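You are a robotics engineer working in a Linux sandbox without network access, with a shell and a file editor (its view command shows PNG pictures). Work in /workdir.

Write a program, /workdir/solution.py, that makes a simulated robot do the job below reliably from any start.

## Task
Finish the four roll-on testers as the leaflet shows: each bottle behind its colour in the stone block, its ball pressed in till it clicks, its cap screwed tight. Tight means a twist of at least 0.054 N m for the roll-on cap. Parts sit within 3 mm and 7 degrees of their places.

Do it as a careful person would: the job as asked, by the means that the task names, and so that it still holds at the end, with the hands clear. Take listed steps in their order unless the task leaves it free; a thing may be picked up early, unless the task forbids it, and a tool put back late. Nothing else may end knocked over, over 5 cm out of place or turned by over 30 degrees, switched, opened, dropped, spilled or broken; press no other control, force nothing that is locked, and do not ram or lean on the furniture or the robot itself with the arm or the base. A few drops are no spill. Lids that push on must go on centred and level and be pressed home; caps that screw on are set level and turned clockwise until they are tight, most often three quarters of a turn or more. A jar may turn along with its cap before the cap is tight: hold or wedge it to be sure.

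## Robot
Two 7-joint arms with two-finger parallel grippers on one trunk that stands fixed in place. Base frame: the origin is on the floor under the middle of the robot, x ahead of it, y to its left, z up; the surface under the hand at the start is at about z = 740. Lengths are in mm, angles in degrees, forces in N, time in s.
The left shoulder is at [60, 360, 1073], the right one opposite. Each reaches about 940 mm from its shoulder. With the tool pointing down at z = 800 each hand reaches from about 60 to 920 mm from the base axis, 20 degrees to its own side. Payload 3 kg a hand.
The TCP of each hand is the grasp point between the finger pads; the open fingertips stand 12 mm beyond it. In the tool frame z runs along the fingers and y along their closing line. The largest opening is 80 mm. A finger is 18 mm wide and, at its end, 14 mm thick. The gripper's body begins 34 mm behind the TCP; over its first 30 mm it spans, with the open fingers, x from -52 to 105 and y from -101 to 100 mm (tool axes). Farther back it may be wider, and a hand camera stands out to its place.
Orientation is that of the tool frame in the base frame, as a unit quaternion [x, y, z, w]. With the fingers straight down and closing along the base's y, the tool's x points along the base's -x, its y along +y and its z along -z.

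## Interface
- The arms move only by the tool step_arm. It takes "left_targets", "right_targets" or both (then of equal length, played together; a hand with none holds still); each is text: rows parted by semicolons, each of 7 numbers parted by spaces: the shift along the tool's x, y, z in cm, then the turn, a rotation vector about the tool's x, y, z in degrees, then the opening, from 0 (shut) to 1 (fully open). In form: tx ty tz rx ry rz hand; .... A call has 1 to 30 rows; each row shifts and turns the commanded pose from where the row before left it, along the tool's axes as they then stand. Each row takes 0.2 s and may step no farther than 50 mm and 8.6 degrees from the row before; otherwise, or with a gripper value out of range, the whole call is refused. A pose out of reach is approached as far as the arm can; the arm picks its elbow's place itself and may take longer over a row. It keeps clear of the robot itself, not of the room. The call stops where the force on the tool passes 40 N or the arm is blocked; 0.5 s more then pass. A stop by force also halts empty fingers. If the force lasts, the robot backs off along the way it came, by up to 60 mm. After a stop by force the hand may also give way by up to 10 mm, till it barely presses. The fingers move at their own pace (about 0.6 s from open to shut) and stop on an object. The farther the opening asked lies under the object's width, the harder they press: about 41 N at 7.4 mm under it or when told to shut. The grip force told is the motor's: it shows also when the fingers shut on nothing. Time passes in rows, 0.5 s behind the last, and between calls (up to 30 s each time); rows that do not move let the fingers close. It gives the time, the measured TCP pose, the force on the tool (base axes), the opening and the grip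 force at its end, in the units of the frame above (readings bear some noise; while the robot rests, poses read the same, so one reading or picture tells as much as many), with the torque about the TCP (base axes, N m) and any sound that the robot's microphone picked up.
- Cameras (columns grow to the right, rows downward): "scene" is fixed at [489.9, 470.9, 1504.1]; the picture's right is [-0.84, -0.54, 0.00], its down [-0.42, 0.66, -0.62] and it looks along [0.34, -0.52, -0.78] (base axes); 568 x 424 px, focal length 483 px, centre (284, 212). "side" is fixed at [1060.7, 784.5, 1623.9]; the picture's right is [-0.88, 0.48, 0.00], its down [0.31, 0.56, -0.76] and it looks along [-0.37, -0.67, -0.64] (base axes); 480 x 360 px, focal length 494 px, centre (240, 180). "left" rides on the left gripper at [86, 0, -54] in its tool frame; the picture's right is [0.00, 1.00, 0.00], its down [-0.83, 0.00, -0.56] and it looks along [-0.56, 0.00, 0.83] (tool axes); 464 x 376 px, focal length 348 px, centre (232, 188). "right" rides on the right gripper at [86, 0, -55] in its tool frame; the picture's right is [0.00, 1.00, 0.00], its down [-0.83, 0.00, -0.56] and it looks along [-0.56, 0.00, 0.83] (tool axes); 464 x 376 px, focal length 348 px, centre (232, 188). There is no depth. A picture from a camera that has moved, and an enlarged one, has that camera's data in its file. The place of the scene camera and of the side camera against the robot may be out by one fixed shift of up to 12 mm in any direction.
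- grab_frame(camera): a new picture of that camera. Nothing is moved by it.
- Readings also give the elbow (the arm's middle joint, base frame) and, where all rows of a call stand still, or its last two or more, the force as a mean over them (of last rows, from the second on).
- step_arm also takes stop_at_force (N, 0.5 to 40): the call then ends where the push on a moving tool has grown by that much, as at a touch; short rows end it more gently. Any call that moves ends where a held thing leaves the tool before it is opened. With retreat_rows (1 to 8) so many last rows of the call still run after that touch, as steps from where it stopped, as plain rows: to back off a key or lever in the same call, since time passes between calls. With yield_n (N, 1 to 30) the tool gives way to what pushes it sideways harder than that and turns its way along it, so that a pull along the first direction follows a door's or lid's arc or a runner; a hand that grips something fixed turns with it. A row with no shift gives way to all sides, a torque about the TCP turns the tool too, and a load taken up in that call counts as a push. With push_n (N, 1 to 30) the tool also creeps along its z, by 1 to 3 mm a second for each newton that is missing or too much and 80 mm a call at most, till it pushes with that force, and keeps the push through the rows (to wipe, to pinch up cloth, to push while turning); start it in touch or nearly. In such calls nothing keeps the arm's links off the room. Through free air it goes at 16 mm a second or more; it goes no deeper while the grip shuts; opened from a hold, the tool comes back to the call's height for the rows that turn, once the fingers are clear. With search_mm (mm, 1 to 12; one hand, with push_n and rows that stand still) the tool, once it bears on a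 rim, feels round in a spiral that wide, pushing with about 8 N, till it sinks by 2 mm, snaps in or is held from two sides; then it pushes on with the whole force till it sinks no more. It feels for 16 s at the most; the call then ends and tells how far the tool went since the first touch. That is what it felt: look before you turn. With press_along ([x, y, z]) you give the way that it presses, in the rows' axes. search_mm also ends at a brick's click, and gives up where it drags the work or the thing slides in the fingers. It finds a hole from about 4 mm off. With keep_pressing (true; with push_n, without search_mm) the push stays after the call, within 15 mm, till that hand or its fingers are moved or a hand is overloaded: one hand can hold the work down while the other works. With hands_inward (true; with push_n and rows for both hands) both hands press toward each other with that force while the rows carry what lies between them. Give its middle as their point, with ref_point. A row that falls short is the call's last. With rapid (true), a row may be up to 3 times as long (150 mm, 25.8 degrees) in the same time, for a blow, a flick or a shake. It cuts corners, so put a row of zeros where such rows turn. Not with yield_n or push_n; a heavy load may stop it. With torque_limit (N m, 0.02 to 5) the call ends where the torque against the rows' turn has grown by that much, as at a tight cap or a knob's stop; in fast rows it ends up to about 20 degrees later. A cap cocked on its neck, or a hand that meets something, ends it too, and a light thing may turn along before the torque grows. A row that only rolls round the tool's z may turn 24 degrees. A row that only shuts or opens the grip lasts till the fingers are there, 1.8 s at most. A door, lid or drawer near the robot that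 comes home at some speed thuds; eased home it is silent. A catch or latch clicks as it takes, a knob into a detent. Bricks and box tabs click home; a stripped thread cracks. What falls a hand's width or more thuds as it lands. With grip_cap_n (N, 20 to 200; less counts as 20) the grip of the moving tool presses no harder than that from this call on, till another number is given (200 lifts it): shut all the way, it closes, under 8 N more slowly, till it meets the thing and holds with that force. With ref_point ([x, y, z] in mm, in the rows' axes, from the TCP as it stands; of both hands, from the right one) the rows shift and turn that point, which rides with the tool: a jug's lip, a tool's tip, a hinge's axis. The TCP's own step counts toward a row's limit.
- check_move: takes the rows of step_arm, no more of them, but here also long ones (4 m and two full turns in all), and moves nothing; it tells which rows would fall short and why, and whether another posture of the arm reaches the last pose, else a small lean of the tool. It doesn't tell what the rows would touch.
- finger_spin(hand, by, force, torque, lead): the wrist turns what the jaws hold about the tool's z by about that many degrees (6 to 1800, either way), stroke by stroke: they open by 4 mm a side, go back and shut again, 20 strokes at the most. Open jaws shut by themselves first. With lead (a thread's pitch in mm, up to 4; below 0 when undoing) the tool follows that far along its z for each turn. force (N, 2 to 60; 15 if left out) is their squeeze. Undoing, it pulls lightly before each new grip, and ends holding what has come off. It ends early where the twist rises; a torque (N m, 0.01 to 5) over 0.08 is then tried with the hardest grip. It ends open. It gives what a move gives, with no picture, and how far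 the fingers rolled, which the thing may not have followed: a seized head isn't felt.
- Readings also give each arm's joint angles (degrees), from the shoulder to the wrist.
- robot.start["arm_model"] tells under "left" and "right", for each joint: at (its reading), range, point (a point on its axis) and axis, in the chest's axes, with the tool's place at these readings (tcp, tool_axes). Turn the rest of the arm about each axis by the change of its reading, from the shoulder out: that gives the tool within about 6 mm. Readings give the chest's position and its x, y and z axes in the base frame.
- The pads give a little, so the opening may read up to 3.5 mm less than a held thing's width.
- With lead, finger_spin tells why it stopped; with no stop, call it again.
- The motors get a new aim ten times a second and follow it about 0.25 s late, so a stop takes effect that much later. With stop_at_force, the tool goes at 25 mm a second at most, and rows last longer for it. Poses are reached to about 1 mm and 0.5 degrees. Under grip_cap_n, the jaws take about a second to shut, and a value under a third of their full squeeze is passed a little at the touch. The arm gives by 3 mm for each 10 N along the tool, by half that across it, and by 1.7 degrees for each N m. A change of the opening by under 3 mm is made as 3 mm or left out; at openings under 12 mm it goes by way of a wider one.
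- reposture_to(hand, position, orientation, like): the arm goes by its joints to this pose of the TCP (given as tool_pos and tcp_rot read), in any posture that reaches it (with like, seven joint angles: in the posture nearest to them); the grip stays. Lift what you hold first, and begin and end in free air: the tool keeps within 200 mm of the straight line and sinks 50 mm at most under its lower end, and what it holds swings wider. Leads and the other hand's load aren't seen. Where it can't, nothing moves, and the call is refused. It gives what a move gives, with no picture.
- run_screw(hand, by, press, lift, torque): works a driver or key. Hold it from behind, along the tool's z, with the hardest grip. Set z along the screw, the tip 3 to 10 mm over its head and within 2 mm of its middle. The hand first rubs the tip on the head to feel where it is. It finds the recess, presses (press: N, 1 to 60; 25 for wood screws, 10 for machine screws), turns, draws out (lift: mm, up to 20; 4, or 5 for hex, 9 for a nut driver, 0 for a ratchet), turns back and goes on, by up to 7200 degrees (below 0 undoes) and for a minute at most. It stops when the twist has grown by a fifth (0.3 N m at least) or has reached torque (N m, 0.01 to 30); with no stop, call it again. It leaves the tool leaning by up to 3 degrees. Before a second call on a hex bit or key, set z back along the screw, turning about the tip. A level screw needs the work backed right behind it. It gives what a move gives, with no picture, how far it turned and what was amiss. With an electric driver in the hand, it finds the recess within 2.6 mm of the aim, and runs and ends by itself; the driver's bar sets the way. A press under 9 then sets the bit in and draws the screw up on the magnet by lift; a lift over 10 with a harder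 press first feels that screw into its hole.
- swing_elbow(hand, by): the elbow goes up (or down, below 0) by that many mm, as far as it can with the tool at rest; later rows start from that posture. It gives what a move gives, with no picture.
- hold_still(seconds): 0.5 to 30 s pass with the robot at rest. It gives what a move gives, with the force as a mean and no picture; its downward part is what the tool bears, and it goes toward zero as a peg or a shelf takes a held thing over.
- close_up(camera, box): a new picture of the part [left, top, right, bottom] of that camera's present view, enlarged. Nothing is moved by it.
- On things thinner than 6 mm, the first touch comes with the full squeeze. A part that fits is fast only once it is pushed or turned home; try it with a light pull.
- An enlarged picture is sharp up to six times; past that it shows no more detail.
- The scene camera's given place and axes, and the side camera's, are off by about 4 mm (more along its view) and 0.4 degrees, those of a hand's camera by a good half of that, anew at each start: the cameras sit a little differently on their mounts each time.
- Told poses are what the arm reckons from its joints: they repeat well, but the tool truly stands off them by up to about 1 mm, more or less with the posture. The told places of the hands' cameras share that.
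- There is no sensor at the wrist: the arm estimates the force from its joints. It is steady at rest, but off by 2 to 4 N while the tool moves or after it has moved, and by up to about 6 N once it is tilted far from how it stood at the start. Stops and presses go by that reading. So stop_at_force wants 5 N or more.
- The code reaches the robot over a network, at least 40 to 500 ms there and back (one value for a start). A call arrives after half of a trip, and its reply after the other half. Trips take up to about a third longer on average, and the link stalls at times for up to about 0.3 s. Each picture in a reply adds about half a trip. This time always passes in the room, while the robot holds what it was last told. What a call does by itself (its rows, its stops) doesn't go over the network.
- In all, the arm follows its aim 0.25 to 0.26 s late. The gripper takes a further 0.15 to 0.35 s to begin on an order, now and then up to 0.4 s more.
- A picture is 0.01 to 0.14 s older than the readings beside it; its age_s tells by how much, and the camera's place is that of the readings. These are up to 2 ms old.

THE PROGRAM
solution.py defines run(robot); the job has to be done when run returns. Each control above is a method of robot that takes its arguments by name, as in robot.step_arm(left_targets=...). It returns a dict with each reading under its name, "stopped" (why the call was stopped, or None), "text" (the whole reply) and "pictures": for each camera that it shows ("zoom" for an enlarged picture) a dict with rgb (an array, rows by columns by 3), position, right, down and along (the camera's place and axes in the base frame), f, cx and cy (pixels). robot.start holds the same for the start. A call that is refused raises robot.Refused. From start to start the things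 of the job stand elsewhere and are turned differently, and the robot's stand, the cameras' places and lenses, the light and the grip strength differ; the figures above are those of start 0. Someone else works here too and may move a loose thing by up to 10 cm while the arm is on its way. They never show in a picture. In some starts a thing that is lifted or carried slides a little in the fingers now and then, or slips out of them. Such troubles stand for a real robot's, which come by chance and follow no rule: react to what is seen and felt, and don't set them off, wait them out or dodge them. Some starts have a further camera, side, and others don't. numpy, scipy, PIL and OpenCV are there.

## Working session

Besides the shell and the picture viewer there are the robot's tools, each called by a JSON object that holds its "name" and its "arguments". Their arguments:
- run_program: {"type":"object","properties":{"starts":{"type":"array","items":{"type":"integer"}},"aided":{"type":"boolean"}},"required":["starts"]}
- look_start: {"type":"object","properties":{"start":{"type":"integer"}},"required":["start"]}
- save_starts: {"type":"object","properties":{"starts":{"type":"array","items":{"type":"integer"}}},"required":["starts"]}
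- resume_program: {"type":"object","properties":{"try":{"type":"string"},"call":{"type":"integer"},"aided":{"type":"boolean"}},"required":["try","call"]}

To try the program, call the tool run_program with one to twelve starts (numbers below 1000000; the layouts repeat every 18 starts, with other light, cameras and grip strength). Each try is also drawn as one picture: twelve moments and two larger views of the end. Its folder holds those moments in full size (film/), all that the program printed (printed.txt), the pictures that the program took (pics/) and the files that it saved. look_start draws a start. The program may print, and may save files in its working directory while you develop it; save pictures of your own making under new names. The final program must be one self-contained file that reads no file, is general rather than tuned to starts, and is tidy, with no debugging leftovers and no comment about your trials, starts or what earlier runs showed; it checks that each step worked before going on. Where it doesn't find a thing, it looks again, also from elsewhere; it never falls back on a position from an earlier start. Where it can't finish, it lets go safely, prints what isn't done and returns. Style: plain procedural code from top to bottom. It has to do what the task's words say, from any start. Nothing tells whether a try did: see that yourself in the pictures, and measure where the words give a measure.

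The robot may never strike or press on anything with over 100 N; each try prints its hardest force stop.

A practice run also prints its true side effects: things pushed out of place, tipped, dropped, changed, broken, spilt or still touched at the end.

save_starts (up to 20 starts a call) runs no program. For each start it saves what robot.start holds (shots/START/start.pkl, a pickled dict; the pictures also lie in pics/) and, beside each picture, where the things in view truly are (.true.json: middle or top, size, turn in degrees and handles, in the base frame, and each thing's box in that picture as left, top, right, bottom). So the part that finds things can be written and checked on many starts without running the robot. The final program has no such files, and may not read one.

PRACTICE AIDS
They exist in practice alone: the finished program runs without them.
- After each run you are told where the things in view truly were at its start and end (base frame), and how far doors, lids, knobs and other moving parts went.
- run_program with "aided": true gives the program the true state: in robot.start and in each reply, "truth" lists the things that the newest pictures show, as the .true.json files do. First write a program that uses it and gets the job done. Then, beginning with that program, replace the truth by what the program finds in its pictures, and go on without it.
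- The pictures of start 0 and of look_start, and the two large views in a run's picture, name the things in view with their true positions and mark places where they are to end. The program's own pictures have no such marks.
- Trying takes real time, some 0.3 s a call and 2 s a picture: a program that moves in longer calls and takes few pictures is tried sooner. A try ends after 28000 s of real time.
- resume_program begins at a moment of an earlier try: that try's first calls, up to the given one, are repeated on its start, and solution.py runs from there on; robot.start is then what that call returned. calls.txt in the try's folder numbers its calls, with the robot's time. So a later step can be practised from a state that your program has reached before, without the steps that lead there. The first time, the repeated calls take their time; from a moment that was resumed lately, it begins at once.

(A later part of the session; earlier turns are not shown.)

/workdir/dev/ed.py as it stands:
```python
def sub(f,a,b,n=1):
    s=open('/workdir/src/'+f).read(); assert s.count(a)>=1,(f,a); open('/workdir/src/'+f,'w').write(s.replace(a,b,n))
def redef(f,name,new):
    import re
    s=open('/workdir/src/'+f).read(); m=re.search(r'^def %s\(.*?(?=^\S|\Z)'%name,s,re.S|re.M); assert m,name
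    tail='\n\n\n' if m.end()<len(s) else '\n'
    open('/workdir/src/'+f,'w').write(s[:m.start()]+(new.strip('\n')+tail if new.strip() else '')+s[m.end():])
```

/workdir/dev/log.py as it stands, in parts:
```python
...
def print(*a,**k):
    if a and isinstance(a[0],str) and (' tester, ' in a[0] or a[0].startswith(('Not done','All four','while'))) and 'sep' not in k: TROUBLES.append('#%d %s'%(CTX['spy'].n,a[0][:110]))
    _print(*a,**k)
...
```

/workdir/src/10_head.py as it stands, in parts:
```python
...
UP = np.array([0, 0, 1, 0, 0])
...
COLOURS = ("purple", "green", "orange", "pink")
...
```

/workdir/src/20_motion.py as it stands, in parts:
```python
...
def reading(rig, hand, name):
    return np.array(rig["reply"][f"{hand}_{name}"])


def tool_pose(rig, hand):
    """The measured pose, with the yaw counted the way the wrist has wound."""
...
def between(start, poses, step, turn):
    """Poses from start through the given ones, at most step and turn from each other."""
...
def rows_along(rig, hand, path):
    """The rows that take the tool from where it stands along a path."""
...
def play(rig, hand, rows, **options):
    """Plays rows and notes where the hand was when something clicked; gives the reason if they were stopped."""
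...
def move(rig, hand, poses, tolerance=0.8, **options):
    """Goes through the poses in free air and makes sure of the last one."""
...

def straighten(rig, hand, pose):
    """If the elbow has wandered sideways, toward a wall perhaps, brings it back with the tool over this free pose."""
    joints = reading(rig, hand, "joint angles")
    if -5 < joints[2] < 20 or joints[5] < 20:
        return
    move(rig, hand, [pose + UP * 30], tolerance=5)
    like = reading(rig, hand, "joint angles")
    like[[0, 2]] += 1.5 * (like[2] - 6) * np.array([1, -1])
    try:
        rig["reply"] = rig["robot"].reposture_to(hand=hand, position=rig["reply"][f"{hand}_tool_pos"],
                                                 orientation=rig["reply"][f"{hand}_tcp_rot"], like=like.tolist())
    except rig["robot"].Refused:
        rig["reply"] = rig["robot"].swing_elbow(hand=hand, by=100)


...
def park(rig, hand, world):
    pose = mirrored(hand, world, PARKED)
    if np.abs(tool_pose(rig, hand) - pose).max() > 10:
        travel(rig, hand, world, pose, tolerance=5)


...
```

```bash
cd /workdir; cat src/30_vision.py
```

```text
# ---------------------------------------------------------------- pictures

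# Looks of surfaces, as (brightness, red over green, green over blue) in logarithms and against the table's wood:
# the usual values, and their spread.
LOOKS = [("wood", (0, 0, 0), (0.35, 0.05, 0.06)),
         ("wood", (0.3, -0.07, -0.09), (0.3, 0.05, 0.05)),
         ("wood", (-0.6, -0.03, -0.04), (0.3, 0.05, 0.06)),
         ("holder", (0.6, 0.01, 0.15), (0.3, 0.07, 0.07)),
         ("pale", (0.85, -0.23, -0.19), (0.4, 0.06, 0.08)),
         ("dark", (-1.5, -0.15, -0.24), (0.5, 0.16, 0.1)),
         ("dark", (-0.45, -0.27, -0.28), (0.45, 0.07, 0.09)),
         ("purple", (0.2, 0.15, -1.0), (0.6, 0.16, 0.2)),
         ("green", (0, -0.85, 0.42), (0.6, 0.18, 0.2)),
         ("orange", (0.4, 0.35, 0.65), (0.45, 0.22, 0.22)),
         ("pink", (0.7, 0.14, -0.43), (0.45, 0.17, 0.09))]
SURFACES = tuple(dict.fromkeys(name for name, _, _ in LOOKS))


def smoothed(rgb):
    return cv2.GaussianBlur(rgb.astype(np.float32), (0, 0), 0.7)


def look_of(rgb):
    red, green, blue = np.moveaxis(np.log(smoothed(rgb) + 8), 2, 0)
    return np.dstack([(red + green + blue) / 3, red - green, green - blue])


def wood_tint(pictures):
    """The tint that most of the pictures' area has."""
    tints = np.vstack([look_of(picture["rgb"])[::3, ::3, 1:].reshape(-1, 2) for picture in pictures])
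    tints = tints[(tints > 0.03).all(1)]
    tint = np.median(tints, 0)
    for _ in range(5):
        tint = np.median(tints[(np.abs(tints - tint) < 0.08).all(1)], 0)
    return tint


def surfaces_in(rgb, tint):
    """For each pixel, how likely each surface is."""
    look = look_of(rgb)
    wood = (np.abs(look[..., 1:] - tint) < (0.08, 0.08)).all(2).astype(np.float32)
    usual = np.array([np.median(look[..., 0][wood > 0]) if wood.sum() > 500 else look[..., 0].mean(), *tint])
    small = cv2.resize(np.dstack([look * wood[..., None], wood]), None, fx=0.125, fy=0.125, interpolation=cv2.INTER_AREA)
    near = cv2.resize(cv2.GaussianBlur(small, (0, 0), 4), wood.shape[::-1])
    look -= (near[..., :3] + 0.05 * usual) / (near[..., 3:] + 0.05)
    odds = np.zeros((*wood.shape, len(SURFACES)), np.float32)
    for name, middle, spread in LOOKS:
        off = (((look - np.float32(middle)) / np.float32(spread)) ** 2).sum(2)
        odds[..., SURFACES.index(name)] += (1 + off / 6) ** -5 / np.prod(spread) ** 0.5
    return (odds / odds.sum(2, keepdims=True)).astype(np.float16)


def mounted(view, mount):
    """The view, its camera shifted and turned on its mount by these amounts."""
    position, axes = view["told"]
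    return dict(view, position=position + mount[:3] @ axes,
                axes=Rotation.from_rotvec(mount[3:], degrees=True).as_matrix() @ axes)


def project(view, points):
    seen = (points - view["position"]) @ view["axes"].T
    return view["centre"] + view["focal"] * seen[..., :2] / np.maximum(seen[..., 2:], 1)


def cover(mask, view, points, margin=0):
    """Blanks out the part of a mask that the hull of the points takes up."""
    hull = cv2.convexHull(np.clip(project(view, points), -5000, 5000).astype(np.int32))
    cv2.fillConvexPoly(mask, hull, 0)
    if margin:
        cv2.polylines(mask, [hull], True, 0, 2 * margin)


def make_view(picture, mount, tint, tool, opening):
    """A picture with its camera, its surfaces and a mask of what the fingers leave in sight."""
    left, _, right = np.linalg.svd([picture["right"], picture["down"], picture["along"]])
    view = mounted(dict(told=(np.array(picture["position"]), left @ right), focal=picture["f"],
                        centre=np.array([picture["cx"], picture["cy"]]), rgb=smoothed(picture["rgb"])), mount)
    if tint is not None:
        view["surfaces"] = surfaces_in(picture["rgb"], tint)
    view["open"] = np.ones(picture["rgb"].shape[:2], np.uint8)
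    view["open"][[0, -1]] = view["open"][:, [0, -1]] = 0
    for finger in np.split(hand_points(opening)[0], 2):
        cover(view["open"], view, to_base(tool, finger @ FINGERS_DOWN), round(view["focal"] / 100))
    return view


def pixels_of(view, points):
    """Row and column of each point, held inside the picture."""
    place = project(view, points)
    height, width = view["open"].shape
    return np.clip(place[..., 1], 0, height - 1).astype(int), np.clip(place[..., 0], 0, width - 1).astype(int)


def body_points(thing):
    """The corners of a thing's convex pieces in its own frame."""
    if thing["kind"] in PARTS:
        return [ring_points(piece, 36) for piece in PARTS[thing["kind"]]["pieces"]]
    if thing["kind"] == "leaflet":
        return [np.array([[x, y, z] for x in (-LEAFLET_WIDTH / 2, LEAFLET_WIDTH / 2) for y, z in
                          ((0, 0), (LEAFLET_DEPTH, 0), (LEAFLET_HEIGHT / LEAFLET_SLOPE, LEAFLET_HEIGHT))])]
    if thing["kind"] == "patches":
        return [grid((-88, 88), (PATCH_Y - 11, PATCH_Y + 11), (0,))]
    size = BLOCK_SIZE if thing["kind"] == "block" else HOLDER_SIZE
    return [grid((-0.5, 0.5), (-0.5, 0.5), (-1, 0)) * size]


def without(views, things, margin=1):
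    """The views with these things blanked out."""
    views = [dict(view, open=view["open"].copy()) for view in views]
    for view in views:
        for thing in things:
            for piece in body_points(thing):
                cover(view["open"], view, to_base(thing["pose"], piece), margin)
    return views


# ---------------------------------------------------------------- matching patterns of surfaces

def pattern(*groups):
    """Groups of (points, surfaces, weight): a weight over 0 asks for these surfaces there, one below 0 for others.

    The first group has to show at least in part."""
    return [(np.array(points, float), [SURFACES.index(name) for name in names], weight)
            for points, names, weight in groups]


def facing(heights, radius, angles):
    """Points on a round part's side, at angles from the camera's direction. See round_axes for the five numbers."""
    return [[radius * np.cos(a), radius * np.sin(a), s, 0, 0] for s in heights for a in np.radians(angles)]


def flanks(heights, radius):
    return facing(heights, radius, (-90, 90))


def rim(height, radius, margin):
    """Points round the outline of a round part's end, a margin outside it."""
    end = np.sign(height)
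    return [[0, (radius + margin) * np.sin(a), height, end * radius * np.cos(a), end * margin * np.cos(a)]
            for a in np.radians((-55, -20, 20, 55))]


def round_axes(view, poses):
    """For each pose: toward the camera, across, along the axis, and the axis as the camera sees it, foreshortened
    like an end's face and at full length. Also the sine of the angle under which the axis is seen."""
    axis, sight = turn_of(poses)[..., 2], view["position"] - poses[:, :3] + 1e-3
    sight /= np.linalg.norm(sight, axis=1, keepdims=True)
    across = np.cross(axis, sight)
    sine = np.linalg.norm(across, axis=1, keepdims=True)
    across /= sine
    upward = np.cross(sight, across)
    return np.stack([np.cross(across, axis), across, axis, upward * np.sqrt(1.0001 - sine ** 2), upward], 1), sine[:, 0]


def bottle_groups(colour):
    label = facing((-15, -5, 5, 14), 10, (-62, -30, 0, 30, 62))
    return [(label, (colour,), 0.2), (label, (colour, "pale"), 0.35),
            (facing((-31, -25), 10, (-50, 0, 50)), ("dark",), 0.2),
            (facing((23, 28), 7.7, (-50, 0, 50)) + rim(34, 7.5, -3), ("dark",), 0.3),
            (flanks((-10, 0, 10), 13.5), (colour,), -0.25),
            (flanks((-28,), 14) + flanks((32,), 12) + rim(-35, 10, 3.5) + rim(35, 7.5, 3.5), ("dark",), -0.4)]


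def leaflet_face(xs, rises):
    return [[x, rise / LEAFLET_SLOPE, rise] for x in xs for rise in rises]


PATTERNS = {
    "cap": pattern((flanks((-10, 0, 10), 8) + flanks((-8, 8), 2) + rim(-14.5, 10.4, -2.5) + rim(14.5, 10, -2.5), ("dark",), 1),
                   (flanks((-12, 0, 12), 13) + rim(-14.5, 10.4, 2.5) + rim(14.5, 10, 2.5), ("dark",), -0.8)),
    "ball": pattern((flanks((0, 4), 4.5) + flanks((2,), 1) + rim(-3, 6.9, -2.5) + rim(8, 6, -2.5), ("pale",), 1),
                    (flanks((0, 5), 9.5) + rim(-11, 5.4, 2.5) + rim(9, 6, 2.5), ("pale",), -0.8)),
    "block": pattern((grid((-91, -46, 0, 46, 91), (-4, 14, 29), (0,)), ("pale",), 0.32),
                     *[(hole * [1, 0, 0] + grid((-15, 0, 15), (PATCH_Y - 6, PATCH_Y + 6), (0,)), (colour,), 0.17)
                       for hole, colour in zip(HOLES, COLOURS)]),
    "holder": pattern((grid((-84, -45, 0, 45, 84), (-16, 0, 16), (0,)), ("holder", "orange"), 1),
                      (grid((-60, 0, 60), (-26, 26), (0,)), ("holder",), -0.25),
                      (grid((-93, 93), (-10, 10), (0,)), ("holder",), -0.25),
                      (SOCKETS + [0, 0, 2], ("holder", "orange"), -0.15)),
    "leaflet": pattern((leaflet_face(np.linspace(-203, 203, 12), (6, 14)), ("pale",), 0.6),
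                       (leaflet_face((-203, 203), (30, 60, 90, 120)), ("pale",), 0.4),
                       (grid(np.linspace(-203, 203, 12), (-7,), (0,)), ("pale",), -0.6),
                       (leaflet_face((-218, 218), (6, 20, 40)), ("pale",), -0.4)),
    "ball on bottle": pattern((flanks((0, 4), 4.5) + flanks((2,), 1) + rim(8, 6, -2.5), ("pale",), 0.6),
                              (facing((-7, -11), 7.7, (-40, 0, 40)), ("dark",), 0.4)),
    **{colour + " in block": pattern(*bottle_groups(colour)[:2], (bottle_groups(colour)[3][0], ("dark",), 0.45))
       for colour in COLOURS},
    "leaflet foot": pattern(([[0, 12, 12]], ("pale",), 1), ([[0, -16, -6]], ("pale",), -1)),
    **{colour + " spot": pattern((grid((-8, 0, 8), (-8, 0, 8), (3,)), (colour,), 1)) for colour in COLOURS},
    **{colour: pattern(*bottle_groups(colour)) for colour in COLOURS}}


def match(views, name, poses):
    """How well a pattern shows at each pose: about 1 at best, 0 or less where it is out of sight."""
    shown, seen = np.zeros((2, len(PATTERNS[name]), len(poses)))
    for view in views:
        axes, worth = np.swapaxes(turn_of(poses), 1, 2), 1
        if PATTERNS[name][0][0].shape[1] == 5:
            axes, sine = round_axes(view, poses)
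            worth = 1 if name in PARTS else np.minimum(2 * sine, 1) ** 2
        for k, (points, surfaces, _) in enumerate(PATTERNS[name]):
            rows, columns = pixels_of(view, points @ axes + poses[:, None, :3])
            visible = view["open"][rows, columns]
            shown[k] += worth * (visible * sum(view["surfaces"][rows, columns, s] for s in surfaces)).mean(1)
            seen[k] += worth * visible.mean(1)
    weights = np.array([weight for _, _, weight in PATTERNS[name]])
    shares = (shown + 0.05 * (weights < 0)[:, None]) / (seen + 0.1)
    return weights @ shares * np.minimum(shares[0] / 0.15, 1)


def best_match(views, name, poses, step, turn):
    """The best of the poses, bettered in ever smaller steps, and its score."""
    if not len(poses):
        return None, -1
    scores = np.concatenate([match(views, name, some) for some in batches(poses)])
    pose = poses[scores.argmax()]
    moves = grid((-1, -0.5, 0, 0.5, 1), (-1, -0.5, 0, 0.5, 1), (0,), (-1, -0.5, 0, 0.5, 1), (0,))
    for scale in (1, 0.7, 0.5):
        poses = pose + moves * [step, step, 0, turn, 0] * scale
        scores = match(views, name, poses)
        weights = np.exp((scores - scores.max()) / 0.02)
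        pose = weights @ poses / weights.sum()
    return pose, scores.max()


# ---------------------------------------------------------------- fitting outlines to edges

def round_outline(view, part, floor):
    """Points on a round part's outline and bands, in its own frame, with their directions along it."""
    pieces = [piece for piece in body_points(part) if to_base(part["pose"], piece)[:, 2].max() > floor + 2]
    pixels = [project(view, to_base(part["pose"], piece)).astype(np.float32) for piece in pieces]
    hulls = [cv2.convexHull(seen, returnPoints=False)[:, 0] for seen in pixels]
    points, ways = [], []
    for k, (piece, seen, hull) in enumerate(zip(pieces, pixels, hulls)):
        loop = np.append(hull, hull[0])
        run = np.append(0, np.cumsum(np.linalg.norm(np.diff(seen[loop], axis=0), axis=1)))
        for length in np.linspace(0, run[-1], 100 if k == 0 else 50, endpoint=False):
            side = np.searchsorted(run, length, "right") - 1
            share = (length - run[side]) / (run[side + 1] - run[side])
            spot = tuple(map(float, seen[loop[side]] * (1 - share) + seen[loop[side + 1]] * share))
            if all(cv2.pointPolygonTest(pixels[j][hulls[j]], spot, True) < -1 for j in range(len(pieces)) if j != k):
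                ways.append(piece[loop[side + 1]] - piece[loop[side]])
                points.append(piece[loop[side]] + share * ways[-1])
    toward = np.radians(bearing(to_frame(part["pose"], view["position"])))
    for height, radius in PARTS[part["kind"]]["bands"]:
        for angle in toward + np.linspace(-1, 1, 11):
            points.append([radius * np.cos(angle), radius * np.sin(angle), height])
            ways.append([-np.sin(angle), np.cos(angle), 0])
    return np.array(points), np.array(ways)


def block_outline():
    """Points on the borders of the block's patches and holes, with their directions along them."""
    marks = []
    for hole in HOLES:
        for sign in (-1, 1):
            marks += [[hole[0] + a * PATCH_SIZE[0], PATCH_Y + sign * PATCH_SIZE[1] / 2, 0, 1, 0, 0]
                      for a in np.linspace(-0.4, 0.4, 8)]
            marks += [[hole[0] + sign * PATCH_SIZE[0] / 2, PATCH_Y + a * PATCH_SIZE[1], 0, 0, 1, 0]
                      for a in np.linspace(-0.35, 0.35, 6)]
        marks += [[*hole[:2] + HOLE_RADIUS * np.array([np.cos(a), np.sin(a)]), -0.7, -np.sin(a), np.cos(a), 0]
                  for a in np.linspace(0, 2 * np.pi, 20, endpoint=False)]
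    return np.hsplit(np.array(marks), 2)


def visible_outline(view, thing, floor):
    """The outline's points that are in sight and over the floor, their pixels, and its directions there."""
    points, ways = block_outline() if thing["kind"] == "block" else round_outline(view, thing, floor)
    placed = to_base(thing["pose"], points)
    keep = (view["open"][pixels_of(view, placed)] > 0) & (placed[:, 2] > floor)
    if keep.sum() < 12:
        raise Trouble(f"the {thing['kind']} is out of sight")
    points, ways = points[keep], ways[keep] / np.linalg.norm(ways[keep], axis=1, keepdims=True)
    pixels = project(view, placed[keep])
    along = project(view, to_base(thing["pose"], points + 0.05 * ways)) - pixels
    return points, pixels, along / np.linalg.norm(along, axis=1, keepdims=True)


def edge_scores(view, thing, poses, floor):
    """How strongly the thing's outline is drawn in the picture at each of these poses near its own."""
    points, _, along = visible_outline(view, thing, floor)
    blur = 0.4 * view["focal"] / np.linalg.norm(thing["pose"][:3] - view["position"])
    soft = cv2.GaussianBlur(view["rgb"], (0, 0), blur)
    down, right = np.gradient(soft, axis=(0, 1)) / (soft.mean(2, keepdims=True) + 20) * (blur + 1)
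    scores = []
    for some in batches(poses):
        spots = pixels_of(view, to_base(some, points))
        across = np.linalg.norm(right[spots] * along[:, 1:] - down[spots] * along[:, :1], axis=2)
        lengthwise = np.linalg.norm(right[spots] * along[:, :1] + down[spots] * along[:, 1:], axis=2)
        scores.append((np.tanh(np.maximum(across - lengthwise, 0) / 0.25) * view["open"][spots]).mean(1))
    return np.concatenate(scores)


def find_edges(view, thing, reach, floor):
    """The edges in the picture within reach (mm) of the thing's outline."""
    points, pixels, along = visible_outline(view, thing, floor)
    normals = along[:, ::-1] * [1, -1]
    per_mm = view["focal"] / np.linalg.norm(thing["pose"][:3] - view["position"])
    pitch = max(0.5, per_mm / 12)
    count = int(max(reach * per_mm, 1.5) / pitch) + 3
    steps = np.arange(-count, count + 1) * pitch
    spots = pixels[:, None] + normals[:, None] * steps[:, None] - 0.5
    profile = sum(cv2.remap(view["rgb"], (spots + k * 2 * pitch * along[:, None]).astype(np.float32), None,
                            cv2.INTER_LINEAR, borderMode=cv2.BORDER_REPLICATE) for k in (-1, 0, 1)) / 3
    slope = np.linalg.norm(profile[:, 4:] - profile[:, :-4], axis=2) / (profile.mean((1, 2))[:, None] + 20)
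    before, here, after = slope[:, :-2], slope[:, 1:-1], slope[:, 2:]
    steps = steps[3:-3]
    peaks = (here > before) * (here >= after) * np.minimum(here, 0.4 + 0.3 * here) * (1 - 0.5 * (steps / steps[-1]) ** 2)
    best = np.arange(len(points)), peaks.argmax(1)
    shift = steps[best[1]] + pitch * 0.5 * (before - after)[best] / np.minimum((before - 2 * here + after)[best], -1e-6)
    weights = np.clip((here[best] - 0.05) / 0.25, 0, 1) * (peaks[best] > 0)
    return dict(points=points, pixels=pixels + normals * (shift * (weights > 0))[:, None], normals=normals,
                weights=weights, per_mm=per_mm)


def misfit(view, pose, edges):
    """How far (mm) the outline at a pose lies off the edges."""
    return ((project(view, to_base(pose, edges["points"])) - edges["pixels"]) * edges["normals"]).sum(1) / edges["per_mm"]


def fit(view, thing, spread, reaches=(2.5, 1.5, 0.8), floor=0, expected=None):
    """The pose that lays the thing's outline on the edges, and the share of the outline that lies on one.

    spread: how far each number of the pose is likely to be from the expected one."""
    pose, spread = thing["pose"], np.maximum(spread, 1e-3)
    expected = pose if expected is None else expected
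    for reach in reaches:
        edges = find_edges(view, dict(thing, pose=pose), reach, floor)
        for _ in range(4):
            off = misfit(view, pose, edges)
            weights = edges["weights"] / (1 + (3 * off / reach) ** 2) / 0.5
            slopes = np.column_stack([misfit(view, pose + 0.01 * move, edges) - off for move in np.eye(5)]) / 0.01
            pose = pose - np.linalg.lstsq(np.vstack([slopes * weights[:, None], np.diag(1 / spread)]),
                                          np.append(off * weights, (pose - expected) / spread), rcond=None)[0]
    off = misfit(view, pose, edges)
    return pose, np.mean((edges["weights"] > 0.2) * np.exp(-(off / 0.45) ** 2)), edges


def locate(view, part, name, span, floor=0):
    """Looks for a part within span of its place; gives its pose and how well it shows there, from 0 to 1."""
    shifts = np.arange(-span, span + 0.1, 1)
    best = (part["pose"], 0)
    for turn in range(-2 * span - 3, 2 * span + 4, 3) if lies(part) else (0,):
        middle = part["pose"] + [0, 0, 0, turn, 0]
        poses = middle + grid(shifts, shifts, (0,), (0,), (0,))
        looks = match([view], name, poses)
        scores = edge_scores(view, dict(part, pose=middle), poses, floor) + 0.4 * looks
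        if scores.max() > best[1] and looks[scores.argmax()] > 0.1:
            best = (poses[scores.argmax()], scores.max())
    if not best[1]:
        return best
    return fit(view, dict(part, pose=best[0]), (2, 2, 0.15, 8 * lies(part), 0), (1.5, 1, 0.7), floor)[:2]


def slid_pose(view, tool, load):
    """The pose of a held part, which may have sunk in the fingers and turned about their closing line.

    What would move it along the line of sight does not show, and is left out."""
    pose = held_pose(tool, load)
    steepness = elevation(view["position"] - pose[:3])
    sinks = np.arange(-PARTS[load["kind"]]["slide"], 3.1, 0.6) if steepness < 62 else (0,)
    shifts = np.arange(-4, 4.1) if steepness > 12 else (0,)
    tilts = np.arange(-20, 21, 2) if steepness > 12 or load["kind"] == "bottle" else (0,)
    slides = grid(shifts, (-0.6, 0, 0.6), sinks, (0,), tilts)
    level = turn_of([0, 0, 0, tool[3], 0])
    poses = held_pose(tool + np.column_stack([slides[:, :3] @ level.T, slides[:, 3:]]), load)
    scores = edge_scores(view, dict(kind=load["kind"], pose=pose), poses, 0)
    if load["colour"]:
        scores += 0.5 * np.concatenate([match([view], load["colour"], some) for some in batches(poses)])
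    slides[:, 2] = np.maximum(slides[:, 2], -5)
    sizes = np.linalg.norm(slides / [1.2, 3, 2.5, 1, 5], axis=1)
    if scores.max() < max(scores[sizes < 0.8].max() + 0.2, 0.45):
        return pose
    weights = np.exp((scores - scores.max()) / 0.015 - 1.5 * sizes)
    return weights @ poses / weights.sum()


def fit_mount(views, block):
    """The camera's shift and turn on its mount, and the block's pose, that agree with all views of the block."""
    sightings = []
    for view in views:
        rough, score = best_match([view], "block", block + grid((-6, 0, 6), (-6, 0, 6), (-4, 0, 4), (0,), (0,)), 4, 2)
        if score > 0.5:
            _, quality, edges = fit(view, dict(kind="block", pose=rough), (5, 5, 5, 3, 1))
            if quality > 0.45:
                sightings.append((view, edges))
    if sum(edges["per_mm"] > 1.4 for _, edges in sightings) < 3:
        raise Trouble("the block was not seen well enough to set up the camera")
    guess, spread = np.append(block[:4], np.zeros(6)), np.array([8, 8, 2, 5, 2.5, 2.5, 2.5, 0.3, 0.3, 0.3])

    def errors(values):
        offs = [misfit(mounted(view, values[4:]), [*values[:4], 0], edges) * edges["weights"]
                * edges["per_mm"] / len(edges["weights"]) ** 0.5 * 3 for view, edges in sightings]
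        return np.concatenate(offs + [(values - guess) / spread * 0.5])

    values = least_squares(errors, guess, x_scale=spread).x
    return values[4:], np.append(values[:4], 0)


def upturned(view, pose):
    """From -1 to 1, how much it looks as if a cap's ends were the other way round: its ribs stop short of the shut one."""
    angles = np.radians(bearing(to_frame(pose, view["position"])) + np.arange(-55, 55.1, 1))

    def ribs(heights):
        points = np.stack(np.broadcast_arrays(10.3 * np.cos(angles), 10.3 * np.sin(angles), heights[:, None]), -1)
        spots = (project(view, to_base(pose, points)) - 0.5).astype(np.float32)
        shade = cv2.remap(view["rgb"], spots, None, cv2.INTER_LINEAR, borderMode=cv2.BORDER_REPLICATE).mean((0, 2))
        shade = np.log(shade + 20)[None]
        return (cv2.GaussianBlur(shade, (0, 0), 1.2) - cv2.GaussianBlur(shade, (0, 0), 6))[0]

    changes = []
    for end in (1, -1):
        within, outer = ribs(end * np.linspace(9, 11, 20)), ribs(end * np.linspace(12.4, 13.4, 12))
        changes.append(np.sum((outer - within) ** 2) / (np.sum(outer ** 2 + within ** 2) + 1e-3))
    return changes[1] - changes[0]


def on_its_head(views, pose):
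    """Whether a standing ball shows the plain end of its stem on top, and not the steel that mirrors the room."""
    top = pose[:3] + ring_points([(10.3, radius) for radius in (1, 2, 2.8)], 24)
    return np.median([np.log(view["rgb"][pixels_of(view, top)].mean(1) + 20).std() for view in views]) < 0.06
```

```bash
cd /workdir; cat src/40_survey.py; cat dev/build.py dev/inj.py dev/t_plan2.py
```

```text
# ---------------------------------------------------------------- finding the things on the table

CLEAR_SCORE = {"bottle": 0.45, "ball": 0.7, "cap": 0.55}


def spots_showing(views, surfaces, height_of, step):
    """The points over the table at which the views mostly show one of these surfaces."""
    spots = grid(*[np.arange(low, high, step) for low, high in AREA], (0,))
    spots[:, 2] = height_of(spots)
    shown, seen = np.zeros((2, len(spots)))
    for view in views:
        rows, columns = pixels_of(view, spots)
        seen += view["open"][rows, columns]
        shown += view["open"][rows, columns] * sum(view["surfaces"][rows, columns, SURFACES.index(s)] for s in surfaces)
    return spots[shown > 0.5 * seen + 0.1]


def turned(spots, yaws, tilt=0):
    return np.column_stack([np.repeat(spots, len(yaws), 0), np.tile(yaws, len(spots)), np.full(len(spots) * len(yaws), tilt)])


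def inside(pose, size, points, margin=0):
    return (np.abs(to_frame(pose, points)[..., :2]) < np.array(size[:2]) / 2 + margin).all(-1)


def ground(world, points):
    """The height of what lies under each point: the table, the block or the holder."""
    heights = np.full(len(points), world["table"])
    for name, size in (("block", BLOCK_SIZE), ("holder", HOLDER_SIZE)):
        if world[name] is not None:
            heights[inside(world[name], size, points, 3)] = world[name][2]
    return heights


def find_furniture(views, world):
    """Finds the block, the leaflet and the holder; gives the views without the leaflet."""
    table = world["table"]
    spots = spots_showing(views, ("green",), lambda spots: table + BLOCK_SIZE[2], 7)
    poses = turned(spots, np.arange(-180, 180, 8))
    poses[:, :3] = to_base(poses, [-HOLES[1, 0], -PATCH_Y, 0])[:, 0]
    pose, score = best_match(views, "block", poses, 6, 6)
    world["block"] = pose if score > 0.5 else None
    beside_block = without(views, [dict(kind="block", pose=pose)]) if score > 0.5 else views
    spots = spots_showing(beside_block, ("pale",), lambda spots: table + 6, 9)
    spots = spots[match(beside_block, "leaflet foot", turned(spots, [-90])) > 0.3] - [0, 0, 6]
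    pose, score = best_match(beside_block, "leaflet", turned(spots, np.arange(-135, -44, 3)), 8, 3)
    world["leaflet"] = pose if score > 0.45 else None
    if score > 0.45:
        views, beside_block = [without(some, [dict(kind="leaflet", pose=pose)]) for some in (views, beside_block)]
    spots = spots_showing(beside_block, ("holder", "orange", "pale"), lambda spots: table + HOLDER_SIZE[2], 6)
    pose, score = best_match(beside_block, "holder", turned(spots, np.arange(-180, 0, 6)), 5, 5)
    world["holder"] = pose if score > 0.4 else None
    return views


def find_part(views, world, kind, colour=None):
    """The likeliest loose part of a kind, standing or lying."""
    shape, name = PARTS[kind], colour or kind
    surfaces = {"bottle": (colour, "pale", "dark"), "ball": ("pale",), "cap": ("dark",)}[kind]
    others = [part_prism(part) for part in world["loose"] + fitted_parts(world)]
    found = []
    for height, yaws, tilt in ((shape["length"] / 2, [0], 0),
                               (shape["radius"], np.arange(0, 180 if kind == "cap" else 360, 15), -90)):
        spots = spots_showing(views, surfaces, lambda spots: ground(world, spots) + height, 3)
        if kind == "bottle" and tilt:
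            spots = spots[match(views, colour + " spot", turned(spots, [0])) > 0.1]
        if kind == "ball":
            spots = spots[~inside(world["block"], BLOCK_SIZE, spots, 4)]
        if world["leaflet"] is not None:
            spots = spots[~inside(leaflet_middle(world), (LEAFLET_WIDTH + 16, LEAFLET_DEPTH), spots, 4)]
        for thing in others:
            spots = spots[distance_to(thing, 0, spots[:, None] * [1, 1, 0]) > shape["radius"] - 4] if len(spots) else spots
        for doubted in (False, True):
            near = np.any([apart(spots, pose) < 12 for pose in world["doubted"] + [np.zeros(3)]], 0)
            pose, score = best_match(views, name, turned(spots[near == doubted], yaws, tilt), 3, 12 * bool(tilt))
            found.append((score - 0.2 * doubted, pose))
    score, pose = max(found, key=lambda pair: pair[0])
    return dict(kind=kind, colour=colour, pose=pose, score=score)


def recognise(views, world, part):
    """Tries a part in all attitudes round its place against close views; gives the best pose and its score."""
    shape, shifts = PARTS[part["kind"]], np.arange(-15, 15.1, 1.25)
    attitudes = [(shape["length"] / 2, 0, 0)] + [(shape["radius"], yaw, -90) for yaw in range(0, 360, 5)]
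    if part["kind"] == "ball":
        attitudes += [(shape["length"] / 2, 0, 180), (shape["length"] / 2 - STEM, 0, 0)]
    spots = part["pose"][:3] + grid(shifts, shifts, (0,))
    spots[:, 2] = ground(world, spots)
    found = []
    for height, yaw, tilt in attitudes:
        poses = turned(spots + [0, 0, height], [yaw], tilt)
        middle = dict(part, pose=poses[len(poses) // 2])
        scores = np.mean([edge_scores(view, middle, poses, middle["pose"][2] - height - 0.5) for view in views], 0)
        scores += 0.4 * match(views, part["colour"] or part["kind"], poses)
        found.append((scores.max(), poses[scores.argmax()]))
    return max(found, key=lambda pair: pair[0])[::-1]


def find_parts(views, world):
    """Lists the loose parts that are still wanted, as far as they show. Those that have turned up anew are strays."""
    before, world["loose"] = world["loose"], []
    world["bare"] = spots_showing(views, ("wood",), lambda spots: world["table"], 25)
    views = without(views, fitted_parts(world) + [dict(kind="patches", pose=world["block"])], 2)
    if world["holder"] is not None:
        for socket in to_base(world["holder"], SOCKETS + [0, 0, PARTS["ball"]["length"] / 2 - STEM]):
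            pose, score = best_match(views, "ball", turned(socket + grid((-3, 0, 3), (-3, 0, 3), (0,)), [0]), 2, 0)
            if score > 0.35:
                world["loose"].append(dict(kind="ball", colour=None, pose=pose, score=score))
        views = without(views, world["loose"], 2)
    for kind in ("bottle", "cap", "ball"):
        if kind == "ball":
            views = without(views, [dict(kind="block", pose=world["block"])], 2)
        wanted = [slot for slot, stack in enumerate(world["stacks"]) if kind not in stack]
        for slot in wanted[sum(part["kind"] == kind for part in world["loose"]):]:
            part = find_part(views, world, kind, COLOURS[slot] if kind == "bottle" else None)
            if part["score"] > 0.35:
                world["loose"].append(part)
                views = without(views, [part], 2)
    for part in world["loose"] if before or any(world["stacks"]) else []:
        part["stray"] = all(old.get("stray") or np.linalg.norm((old["pose"] - part["pose"])[:3]) > 6 for old in before)


def missing_parts(world):
    """How many of the parts that are still wanted have not shown clearly."""
    clear = sum(part["score"] > CLEAR_SCORE[part["kind"]] for part in world["loose"])
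    return sum(len(PARTS) - len(stack) for stack in world["stacks"]) - clear
import sys,glob
def build(extra=(),out='solution.py',skip=()):
    parts=[open(f).read().rstrip('\n') for f in sorted(glob.glob('/workdir/src/*.py')) if not any(k in f for k in skip)]+[open(f).read().rstrip('\n') for f in extra]
    open('/workdir/'+out,'w').write('\n\n\n'.join(parts)+'\n')
if __name__=='__main__': build(sys.argv[1:])
import random
_travel=travel
INJ=dict(plan=None,n={})
def travel(rig,hand,world,pose,tolerance=0.8):
    ld=rig['load'][hand]
    if INJ['plan'] is None:
        rnd=INJ['rnd']=random.Random(int(abs(rig['robot'].start['left_tool_pos'][0]*1000+rig['robot'].start['right_tool_pos'][1]*77)))
        INJ['plan']={k:rnd.sample(range(1,5),n) for k,n in DROPS.items()}
    names=[x.name for x in traceback.extract_stack()]
    if ld is not None and 'aim' in names and is_far(tool_pose(rig,hand),pose):
        k=ld['kind']; INJ['n'][k]=INJ['n'].get(k,0)+1
        if INJ['n'][k] in INJ['plan'][k]:
            way=route(rig,hand,world,tool_pose(rig,hand),pose,ld); f=INJ['rnd'].uniform(0,0.9)
            mid=way[1]*(1-f)+way[2]*f
            move(rig,hand,way[:2]+[mid],tolerance=5)
            TROUBLES.append('#%d INJECT drop %s at %s'%(CTX['spy'].n,k,mid)); _print(TROUBLES[-1])
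            rig['opening'][hand]=2*PARTS[k]['radius']+4; play(rig,hand,[[0.8,0,0,0,0,0]]*5)
            set_opening(rig,hand,0)
            raise Trouble('injected')
    return _travel(rig,hand,world,pose,tolerance)
DROPS=dict(bottle=1,ball=2,cap=1)
from lib import *
import lib; lib.park=lambda *a:None
lib.can_reach=lambda *a:True
for s in map(int,sys.argv[1:]):
    rig=fake_rig(s); w=true_world(truth(s)); w['bare']=grid(np.arange(330,960,25),np.arange(-520,470,25),(740,))
    w['loose']=[p for p in w['loose'] if p['kind']=='cap']; w['stacks']=[dict(bottle=0,ball=0) for _ in range(4)]
    print('start',s,'block',w['block'][[0,1,3]],'leaflet',w['leaflet'] is not None)
    for slot in range(4):
        seat=seat_pose(w,slot,'cap'); out=[]
        if not w['loose']: break
        p0=min(w['loose'],key=lambda p:apart(p['pose'],seat)+300*lies(p))
        for flip in (0,1) if lies(p0) else (0,):
            p=dict(p0,pose=p0['pose']*[1,1,1,1,1-2*flip]); ww=dict(w,loose=[q for q in w['loose'] if q is not p0]+[p]); o=''
            try:
              for _ in range(3):
                P=choose_plan(rig,ww,p,seat); o+='%s c%.0f g%.0f/%.0f r%.0f/%.0f'%(P['hand'][0],P['cost'],*P['grasp'][3:],*P['release'][3:])
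                if P['goal'] is seat: break
                o+=' > '; q=dict(p,pose=P['goal'],shifted=True); ww['loose']=ww['loose'][:-1]+[q]; p=q
            except Trouble as e: o+='NONE'
            out.append(o)
        w['loose']=[q for q in w['loose'] if q is not p0]; w['stacks'][slot]['cap']=6
        try: h,arc,look=best_arc(rig,w,dict(kind='cap',pose=seat),range(4,17)); a='%s %d/%d'%(h[0],arc[0,3]-arc[-1,3],arc[0,4])
        except Trouble: a='NONE'
        w['stacks'][slot]['cap']=0
        print('   ',' || '.join(out),' ARC',a)
```

```bash
cd /workdir; cat > dev/x9.py <<'EOF'
def run(robot):
    rig = make_rig_from(robot)
    h = 'right'
    def show(tag):
        print(tag, tool_pose(rig, h).round(), 'J', reading(rig, h, 'joint angles'), 'E', reading(rig, h, 'elbow'))
    show('start')
    s = tool_pose(rig, h)
    up = s + UP * max(850 - s[2], 0)
    end = np.array([420, -350, 1060, 45, 0.])
    for p in between(s, [up, end], 45, 8):
        stopped = play(rig, h, rows_along(rig, h, [p]))
        show(stopped or '')
        if stopped or reading(rig, h, 'elbow')[1] < -470: break
def make_rig_from(robot):
    return dict(robot=robot, reply=robot.hold_still(seconds=0.5), shoulder=dict(left=np.array([60,360,1073.]), right=np.array([60,-360,1073.])), opening=dict(left=35., right=35.), clicks=[])
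np.set_printoptions(precision=1,suppress=True,linewidth=200)
EOF
python3 dev/build.py dev/x9.py
```

```text
(no output)
```

{"name": "resume_program", "arguments": {"try": "041_start17", "call": 712}}

```text
start 17: the program ran to its end; ended at 1115 s after 9 calls; force stops 0; side effects: none; picture: runs/042_start17/film.png
truly, at the start (base frame, mm): stone tester block middle [606.0, -25.0, 754.0], turned -100.0 degrees; lavender roll-on bottle middle [548.0, 286.0, 775.0], turned 26.0 degrees; mint roll-on bottle middle [543.0, 147.0, 775.0], turned 23.0 degrees; calendula roll-on bottle middle [657.0, 142.0, 775.0], turned -67.0 degrees; rose roll-on bottle middle [700.0, 244.0, 775.0], turned -50.0 degrees; roller ball middle [707.0, -209.0, 765.0], turned -83.0 degrees; roll-on cap middle [474.0, -69.0, 750.0], turned 98.0 degrees; roller ball middle [712.0, -254.0, 765.0], turned -83.0 degrees; roll-on cap middle [505.0, -210.0, 750.0], turned -53.0 degrees; roller ball middle [717.0, -299.0, 765.0], turned -83.0 degrees; roll-on cap middle [457.0, -131.0, 754.0], turned -119.0 degrees; roller ball middle [722.0, -343.0, 765.0], turned -83.0 degrees; roll-on cap middle [592.0, -307.0, 754.0], turned -53.0 degrees; roller ball holder middle [714.0, -276.0, 751.0], turned -83.0 degrees; roll-on tester leaflet middle [892.0, 116.0, 873.0], turned -70.0 degrees; nettle dropper bottle middle [596.0, 511.0, 791.0], turned -112.0 degrees
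truly, at the end (base frame, mm): stone tester block middle [606.0, -25.0, 754.0], turned -100.0 degrees; lavender roll-on bottle middle [628.0, 40.0, 785.0], turned 11.0 degrees; mint roll-on bottle middle [620.0, -5.0, 785.0], turned -135.0 degrees; calendula roll-on bottle middle [611.0, -50.0, 785.0], turned -35.0 degrees; rose roll-on bottle middle [603.0, -95.0, 785.0], turned -110.0 degrees; roller ball middle [628.0, 40.0, 823.0], turned -84.0 degrees; roll-on cap middle [483.0, -65.0, 750.0], turned 14.0 degrees; roller ball middle [620.0, -5.0, 823.0], turned 153.0 degrees; roll-on cap middle [611.0, -50.0, 824.0], turned 45.0 degrees; roller ball middle [611.0, -50.0, 823.0], turned 142.0 degrees; roll-on cap middle [538.0, -75.0, 754.0], turned -67.0 degrees; roller ball middle [603.0, -95.0, 823.0], turned -54.0 degrees; roll-on cap middle [620.0, -5.0, 824.0], turned -150.0 degrees; sage spray bottle middle [530.0, 511.0, 786.0], turned -90.0 degrees; roller ball holder middle [714.0, -276.0, 751.0], turned -84.0 degrees; nettle dropper bottle middle [596.0, 511.0, 791.0], turned -112.0 degrees
start [525. -72. 803. -15.  16.] J [ 72.7  32.7 -34.5 132.6  21.2  12.2  38.4] E [ 171.9 -156.1 1301.8]
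 [525. -72. 826. -15.  16.] J [ 76.1  29.7 -38.6 133.6  18.9  14.7  39.6] E [ 160.9 -165.9 1315.9]
 [525. -71. 850. -15.  16.] J [ 79.6  26.6 -42.7 134.6  16.4  16.7  41. ] E [ 149.9 -178.1 1328. ]
 [ 514. -102.  874.   -8.   14.] J [ 79.4  18.3 -45.7 140.1  11.5  17.4  33.8] E [ 146.2 -220.2 1354.9]
 [ 501. -133.  896.   -1.   12.] J [ 81.5   9.5 -51.9 145.3   3.   18.4  29.2] E [ 139.  -269.1 1376.2]
 [ 491. -164.  920.    5.   11.] J [ 82.6  -1.8 -58.8 148.8 -12.7  22.6  30.2] E [ 133.8 -337.  1389.9]
 [ 478. -195.  944.   12.    8.] J [ 76.9 -13.6 -57.9 150.6 -25.2  30.6  28.2] E [ 121.3 -406.  1389.9]
 [ 466. -227.  967.   18.    7.] J [ 71.9 -24.1 -56.7 152.1 -32.3  38.9  23.1] E [  98.1 -465.1 1380.1]
 [ 456. -258.  990.   25.    5.] J [ 67.3 -32.1 -54.7 152.2 -34.7  47.7  14.8] E [  73.  -504.1 1365.8]
```

```bash
cd /workdir/dev; cat ed.py; python3 - <<'EOF'
from ed import *
redef('/workdir/src/20_motion.py','straighten','''def straighten(rig, hand, way):
    """If the elbow has wandered sideways, toward a wall perhaps, brings it back.

    That is done over the first pose of a free way at which the wrist is well bent."""
    for pose in way:
        if -5 < reading(rig, hand, "joint angles")[2] < 20:
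            return
        move(rig, hand, [pose + UP * 30], tolerance=5)
        like = reading(rig, hand, "joint angles")
        if like[5] > 20:
            break
    else:
        return
    like[[0, 2]] += 1.5 * (like[2] - 6) * np.array([1, -1])
    try:
        rig["reply"] = rig["robot"].reposture_to(hand=hand, position=rig["reply"][f"{hand}_tool_pos"],
                                                 orientation=rig["reply"][f"{hand}_tcp_rot"], like=like.tolist())
    except rig["robot"].Refused:
        rig["reply"] = rig["robot"].swing_elbow(hand=hand, by=100)
''')
EOF
grep -n "def straighten" -A 40 ../src/20_motion.py
```

```text
def sub(f,a,b,n=1):
    s=open('/workdir/src/'+f).read(); assert s.count(a)>=1,(f,a); open('/workdir/src/'+f,'w').write(s.replace(a,b,n))
def redef(f,name,new):
    import re
    s=open('/workdir/src/'+f).read(); m=re.search(r'^def %s\(.*?(?=^\S|\Z)'%name,s,re.S|re.M); assert m,name
    tail='\n\n\n' if m.end()<len(s) else '\n'
    open('/workdir/src/'+f,'w').write(s[:m.start()]+(new.strip('\n')+tail if new.strip() else '')+s[m.end():])
253:def straighten(rig, hand, pose):
254-    """If the elbow has wandered sideways, toward a wall perhaps, brings it back with the tool over this free pose."""
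255-    joints = reading(rig, hand, "joint angles")
256-    if -5 < joints[2] < 20 or joints[5] < 20:
257-        return
258-    move(rig, hand, [pose + UP * 30], tolerance=5)
259-    like = reading(rig, hand, "joint angles")
260-    like[[0, 2]] += 1.5 * (like[2] - 6) * np.array([1, -1])
261-    try:
262-        rig["reply"] = rig["robot"].reposture_to(hand=hand, position=rig["reply"][f"{hand}_tool_pos"],
263-                                                 orientation=rig["reply"][f"{hand}_tcp_rot"], like=like.tolist())
264-    except rig["robot"].Refused:
265-        rig["reply"] = rig["robot"].swing_elbow(hand=hand, by=100)
266-
267-
268-def travel(rig, hand, world, pose, tolerance=0.8):
269-    """Takes the hand to a pose over all that is in the way, with the elbow set right before the tool tilts."""
270-    start, load = tool_pose(rig, hand), rig["load"][hand]
271-    if is_far(start, pose):
272-        up, leaving, arriving, over, _ = route(rig, hand, world, start, pose, load)
273-        if leaving[4] != up[4]:
274-            move(rig, hand, [up, leaving], tolerance=5)
275-        straighten(rig, hand, leaving)
276-        if arriving[4] != over[4]:
277-            move(rig, hand, [leaving, arriving], tolerance=5)
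278-            straighten(rig, hand, arriving)
279-    move(rig, hand, route(rig, hand, world, tool_pose(rig, hand), pose, load), tolerance=tolerance)
280-
281-
282-def mirrored(hand, world, pose):
283-    """A pose given for the left hand and over the table, for either hand."""
284-    return np.array(pose, float) * [1, SIDE[hand], 1, SIDE[hand], 1] + UP * world["table"]
285-
286-
287-def park(rig, hand, world):
288-    pose = mirrored(hand, world, PARKED)
289-    if np.abs(tool_pose(rig, hand) - pose).max() > 10:
290-        travel(rig, hand, world, pose, tolerance=5)
291-
292-
293-def other(hand):Traceback (most recent call last):
  File "<stdin>", line 2, in <module>
  File "/workdir/dev/ed.py", line 5, in redef
    s=open('/workdir/src/'+f).read(); m=re.search(r'^def %s\(.*?(?=^\S|\Z)'%name,s,re.S|re.M); assert m,name
      ~~~~^^^^^^^^^^^^^^^^^^^
FileNotFoundError: [Errno 2] No such file or directory: '/workdir/src//workdir/src/20_motion.py'
```

```bash
cd /workdir/dev; python3 - <<'EOF'
from ed import *
redef('20_motion.py','straighten','''def straighten(rig, hand, way):
    """If the elbow has wandered sideways, toward a wall perhaps, brings it back; gives how far along the way that took.

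    It is done over the first pose of this free way at which the wrist is well bent."""
    for pose in way:
        if -5 < reading(rig, hand, "joint angles")[2] < 20:
            break
        move(rig, hand, [pose + UP * 30], tolerance=5)
        like = reading(rig, hand, "joint angles")
        if like[5] > 20:
            like[[0, 2]] += 1.5 * (like[2] - 6) * np.array([1, -1])
            try:
                rig["reply"] = rig["robot"].reposture_to(hand=hand, position=rig["reply"][f"{hand}_tool_pos"], like=like.tolist(),
                                                         orientation=rig["reply"][f"{hand}_tcp_rot"])
            except rig["robot"].Refused:
                rig["reply"] = rig["robot"].swing_elbow(hand=hand, by=100)
            break
    return pose
''')
sub('20_motion.py','''        straighten(rig, hand, leaving)
''','''        leaving = straighten(rig, hand, [leaving, *between(leaving, [arriving], 45, 30)])
''')
sub('20_motion.py','straighten(rig, hand, arriving)','straighten(rig, hand, [arriving])')
EOF
cat > x9.py <<'EOF'
def run(robot):
    rig = make_rig_from(robot)
    h = 'right'
    world = dict(table=740.0, block=np.array([606,-25.5,768,-100.2,0]), holder=None, leaflet=None, loose=[], doubted=[], stacks=[dict(bottle=0,ball=0,cap=0) for _ in COLOURS])
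    global play
    _play = play
    def play(*a, **k):
        r = _play(*a, **k)
        print(tool_pose(rig, h).round(), 'J', reading(rig, h, 'joint angles'), 'E', reading(rig, h, 'elbow'), r)
        return r
    park(rig, h, world)
def make_rig_from(robot):
    return dict(robot=robot, reply=robot.hold_still(seconds=0.5), shoulder=dict(left=np.array([60,360,1073.]), right=np.array([60,-360,1073.])), opening=dict(left=35., right=35.), clicks=[], load=dict(left=None,right=None))
np.set_printoptions(precision=1,suppress=True,linewidth=200)
EOF
cd ..; python3 dev/build.py dev/x9.py
```

```text
(no output)
```

{"name": "resume_program", "arguments": {"try": "041_start17", "call": 712}}

```text
start 17: the program ran to its end; ended at 1115 s after 4 calls; force stops 0; side effects: none; picture: runs/043_start17/film.png
truly, at the start (base frame, mm): stone tester block middle [606.0, -25.0, 754.0], turned -100.0 degrees; lavender roll-on bottle middle [548.0, 286.0, 775.0], turned 26.0 degrees; mint roll-on bottle middle [543.0, 147.0, 775.0], turned 23.0 degrees; calendula roll-on bottle middle [657.0, 142.0, 775.0], turned -67.0 degrees; rose roll-on bottle middle [700.0, 244.0, 775.0], turned -50.0 degrees; roller ball middle [707.0, -209.0, 765.0], turned -83.0 degrees; roll-on cap middle [474.0, -69.0, 750.0], turned 98.0 degrees; roller ball middle [712.0, -254.0, 765.0], turned -83.0 degrees; roll-on cap middle [505.0, -210.0, 750.0], turned -53.0 degrees; roller ball middle [717.0, -299.0, 765.0], turned -83.0 degrees; roll-on cap middle [457.0, -131.0, 754.0], turned -119.0 degrees; roller ball middle [722.0, -343.0, 765.0], turned -83.0 degrees; roll-on cap middle [592.0, -307.0, 754.0], turned -53.0 degrees; roller ball holder middle [714.0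, -276.0, 751.0], turned -83.0 degrees; roll-on tester leaflet middle [892.0, 116.0, 873.0], turned -70.0 degrees; nettle dropper bottle middle [596.0, 511.0, 791.0], turned -112.0 degrees
truly, at the end (base frame, mm): stone tester block middle [606.0, -25.0, 754.0], turned -100.0 degrees; lavender roll-on bottle middle [628.0, 40.0, 785.0], turned 11.0 degrees; mint roll-on bottle middle [620.0, -5.0, 785.0], turned -135.0 degrees; calendula roll-on bottle middle [611.0, -50.0, 785.0], turned -35.0 degrees; rose roll-on bottle middle [603.0, -95.0, 785.0], turned -110.0 degrees; roller ball middle [628.0, 40.0, 823.0], turned -84.0 degrees; roll-on cap middle [483.0, -65.0, 750.0], turned 14.0 degrees; roll-on cap middle [611.0, -50.0, 824.0], turned 45.0 degrees; roll-on cap middle [538.0, -75.0, 754.0], turned -67.0 degrees; roller ball middle [603.0, -95.0, 823.0], turned -54.0 degrees; roll-on cap middle [620.0, -5.0, 824.0], turned -150.0 degrees; sage spray bottle middle [530.0, 511.0, 786.0], turned -90.0 degrees; nettle dropper bottle middle [596.0, 511.0, 791.0], turned -112.0 degrees; cayenne pill bottle middle [530.0, 577.0, 775.0], turned -101.0 degrees; hawthorn spray bottle middle [596.0, 577.0, 786.0], turned -68.0 degrees; ginger pill bottle middle [662.0, 511.0, 775.0], turned -79.0 degrees
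[525. -72. 881. -15.  16.] J [ 84.7  22.8 -48.9 134.9  12.1  20.6  43.5] E [ 138.  -194.  1342.9] None
[ 420. -351. 1060.   45.    0.] J [ 23.7 -35.5 -20.9 152.3 -13.5  61.7 -32.4] E [ -39.1 -435.9 1375.1] None
```

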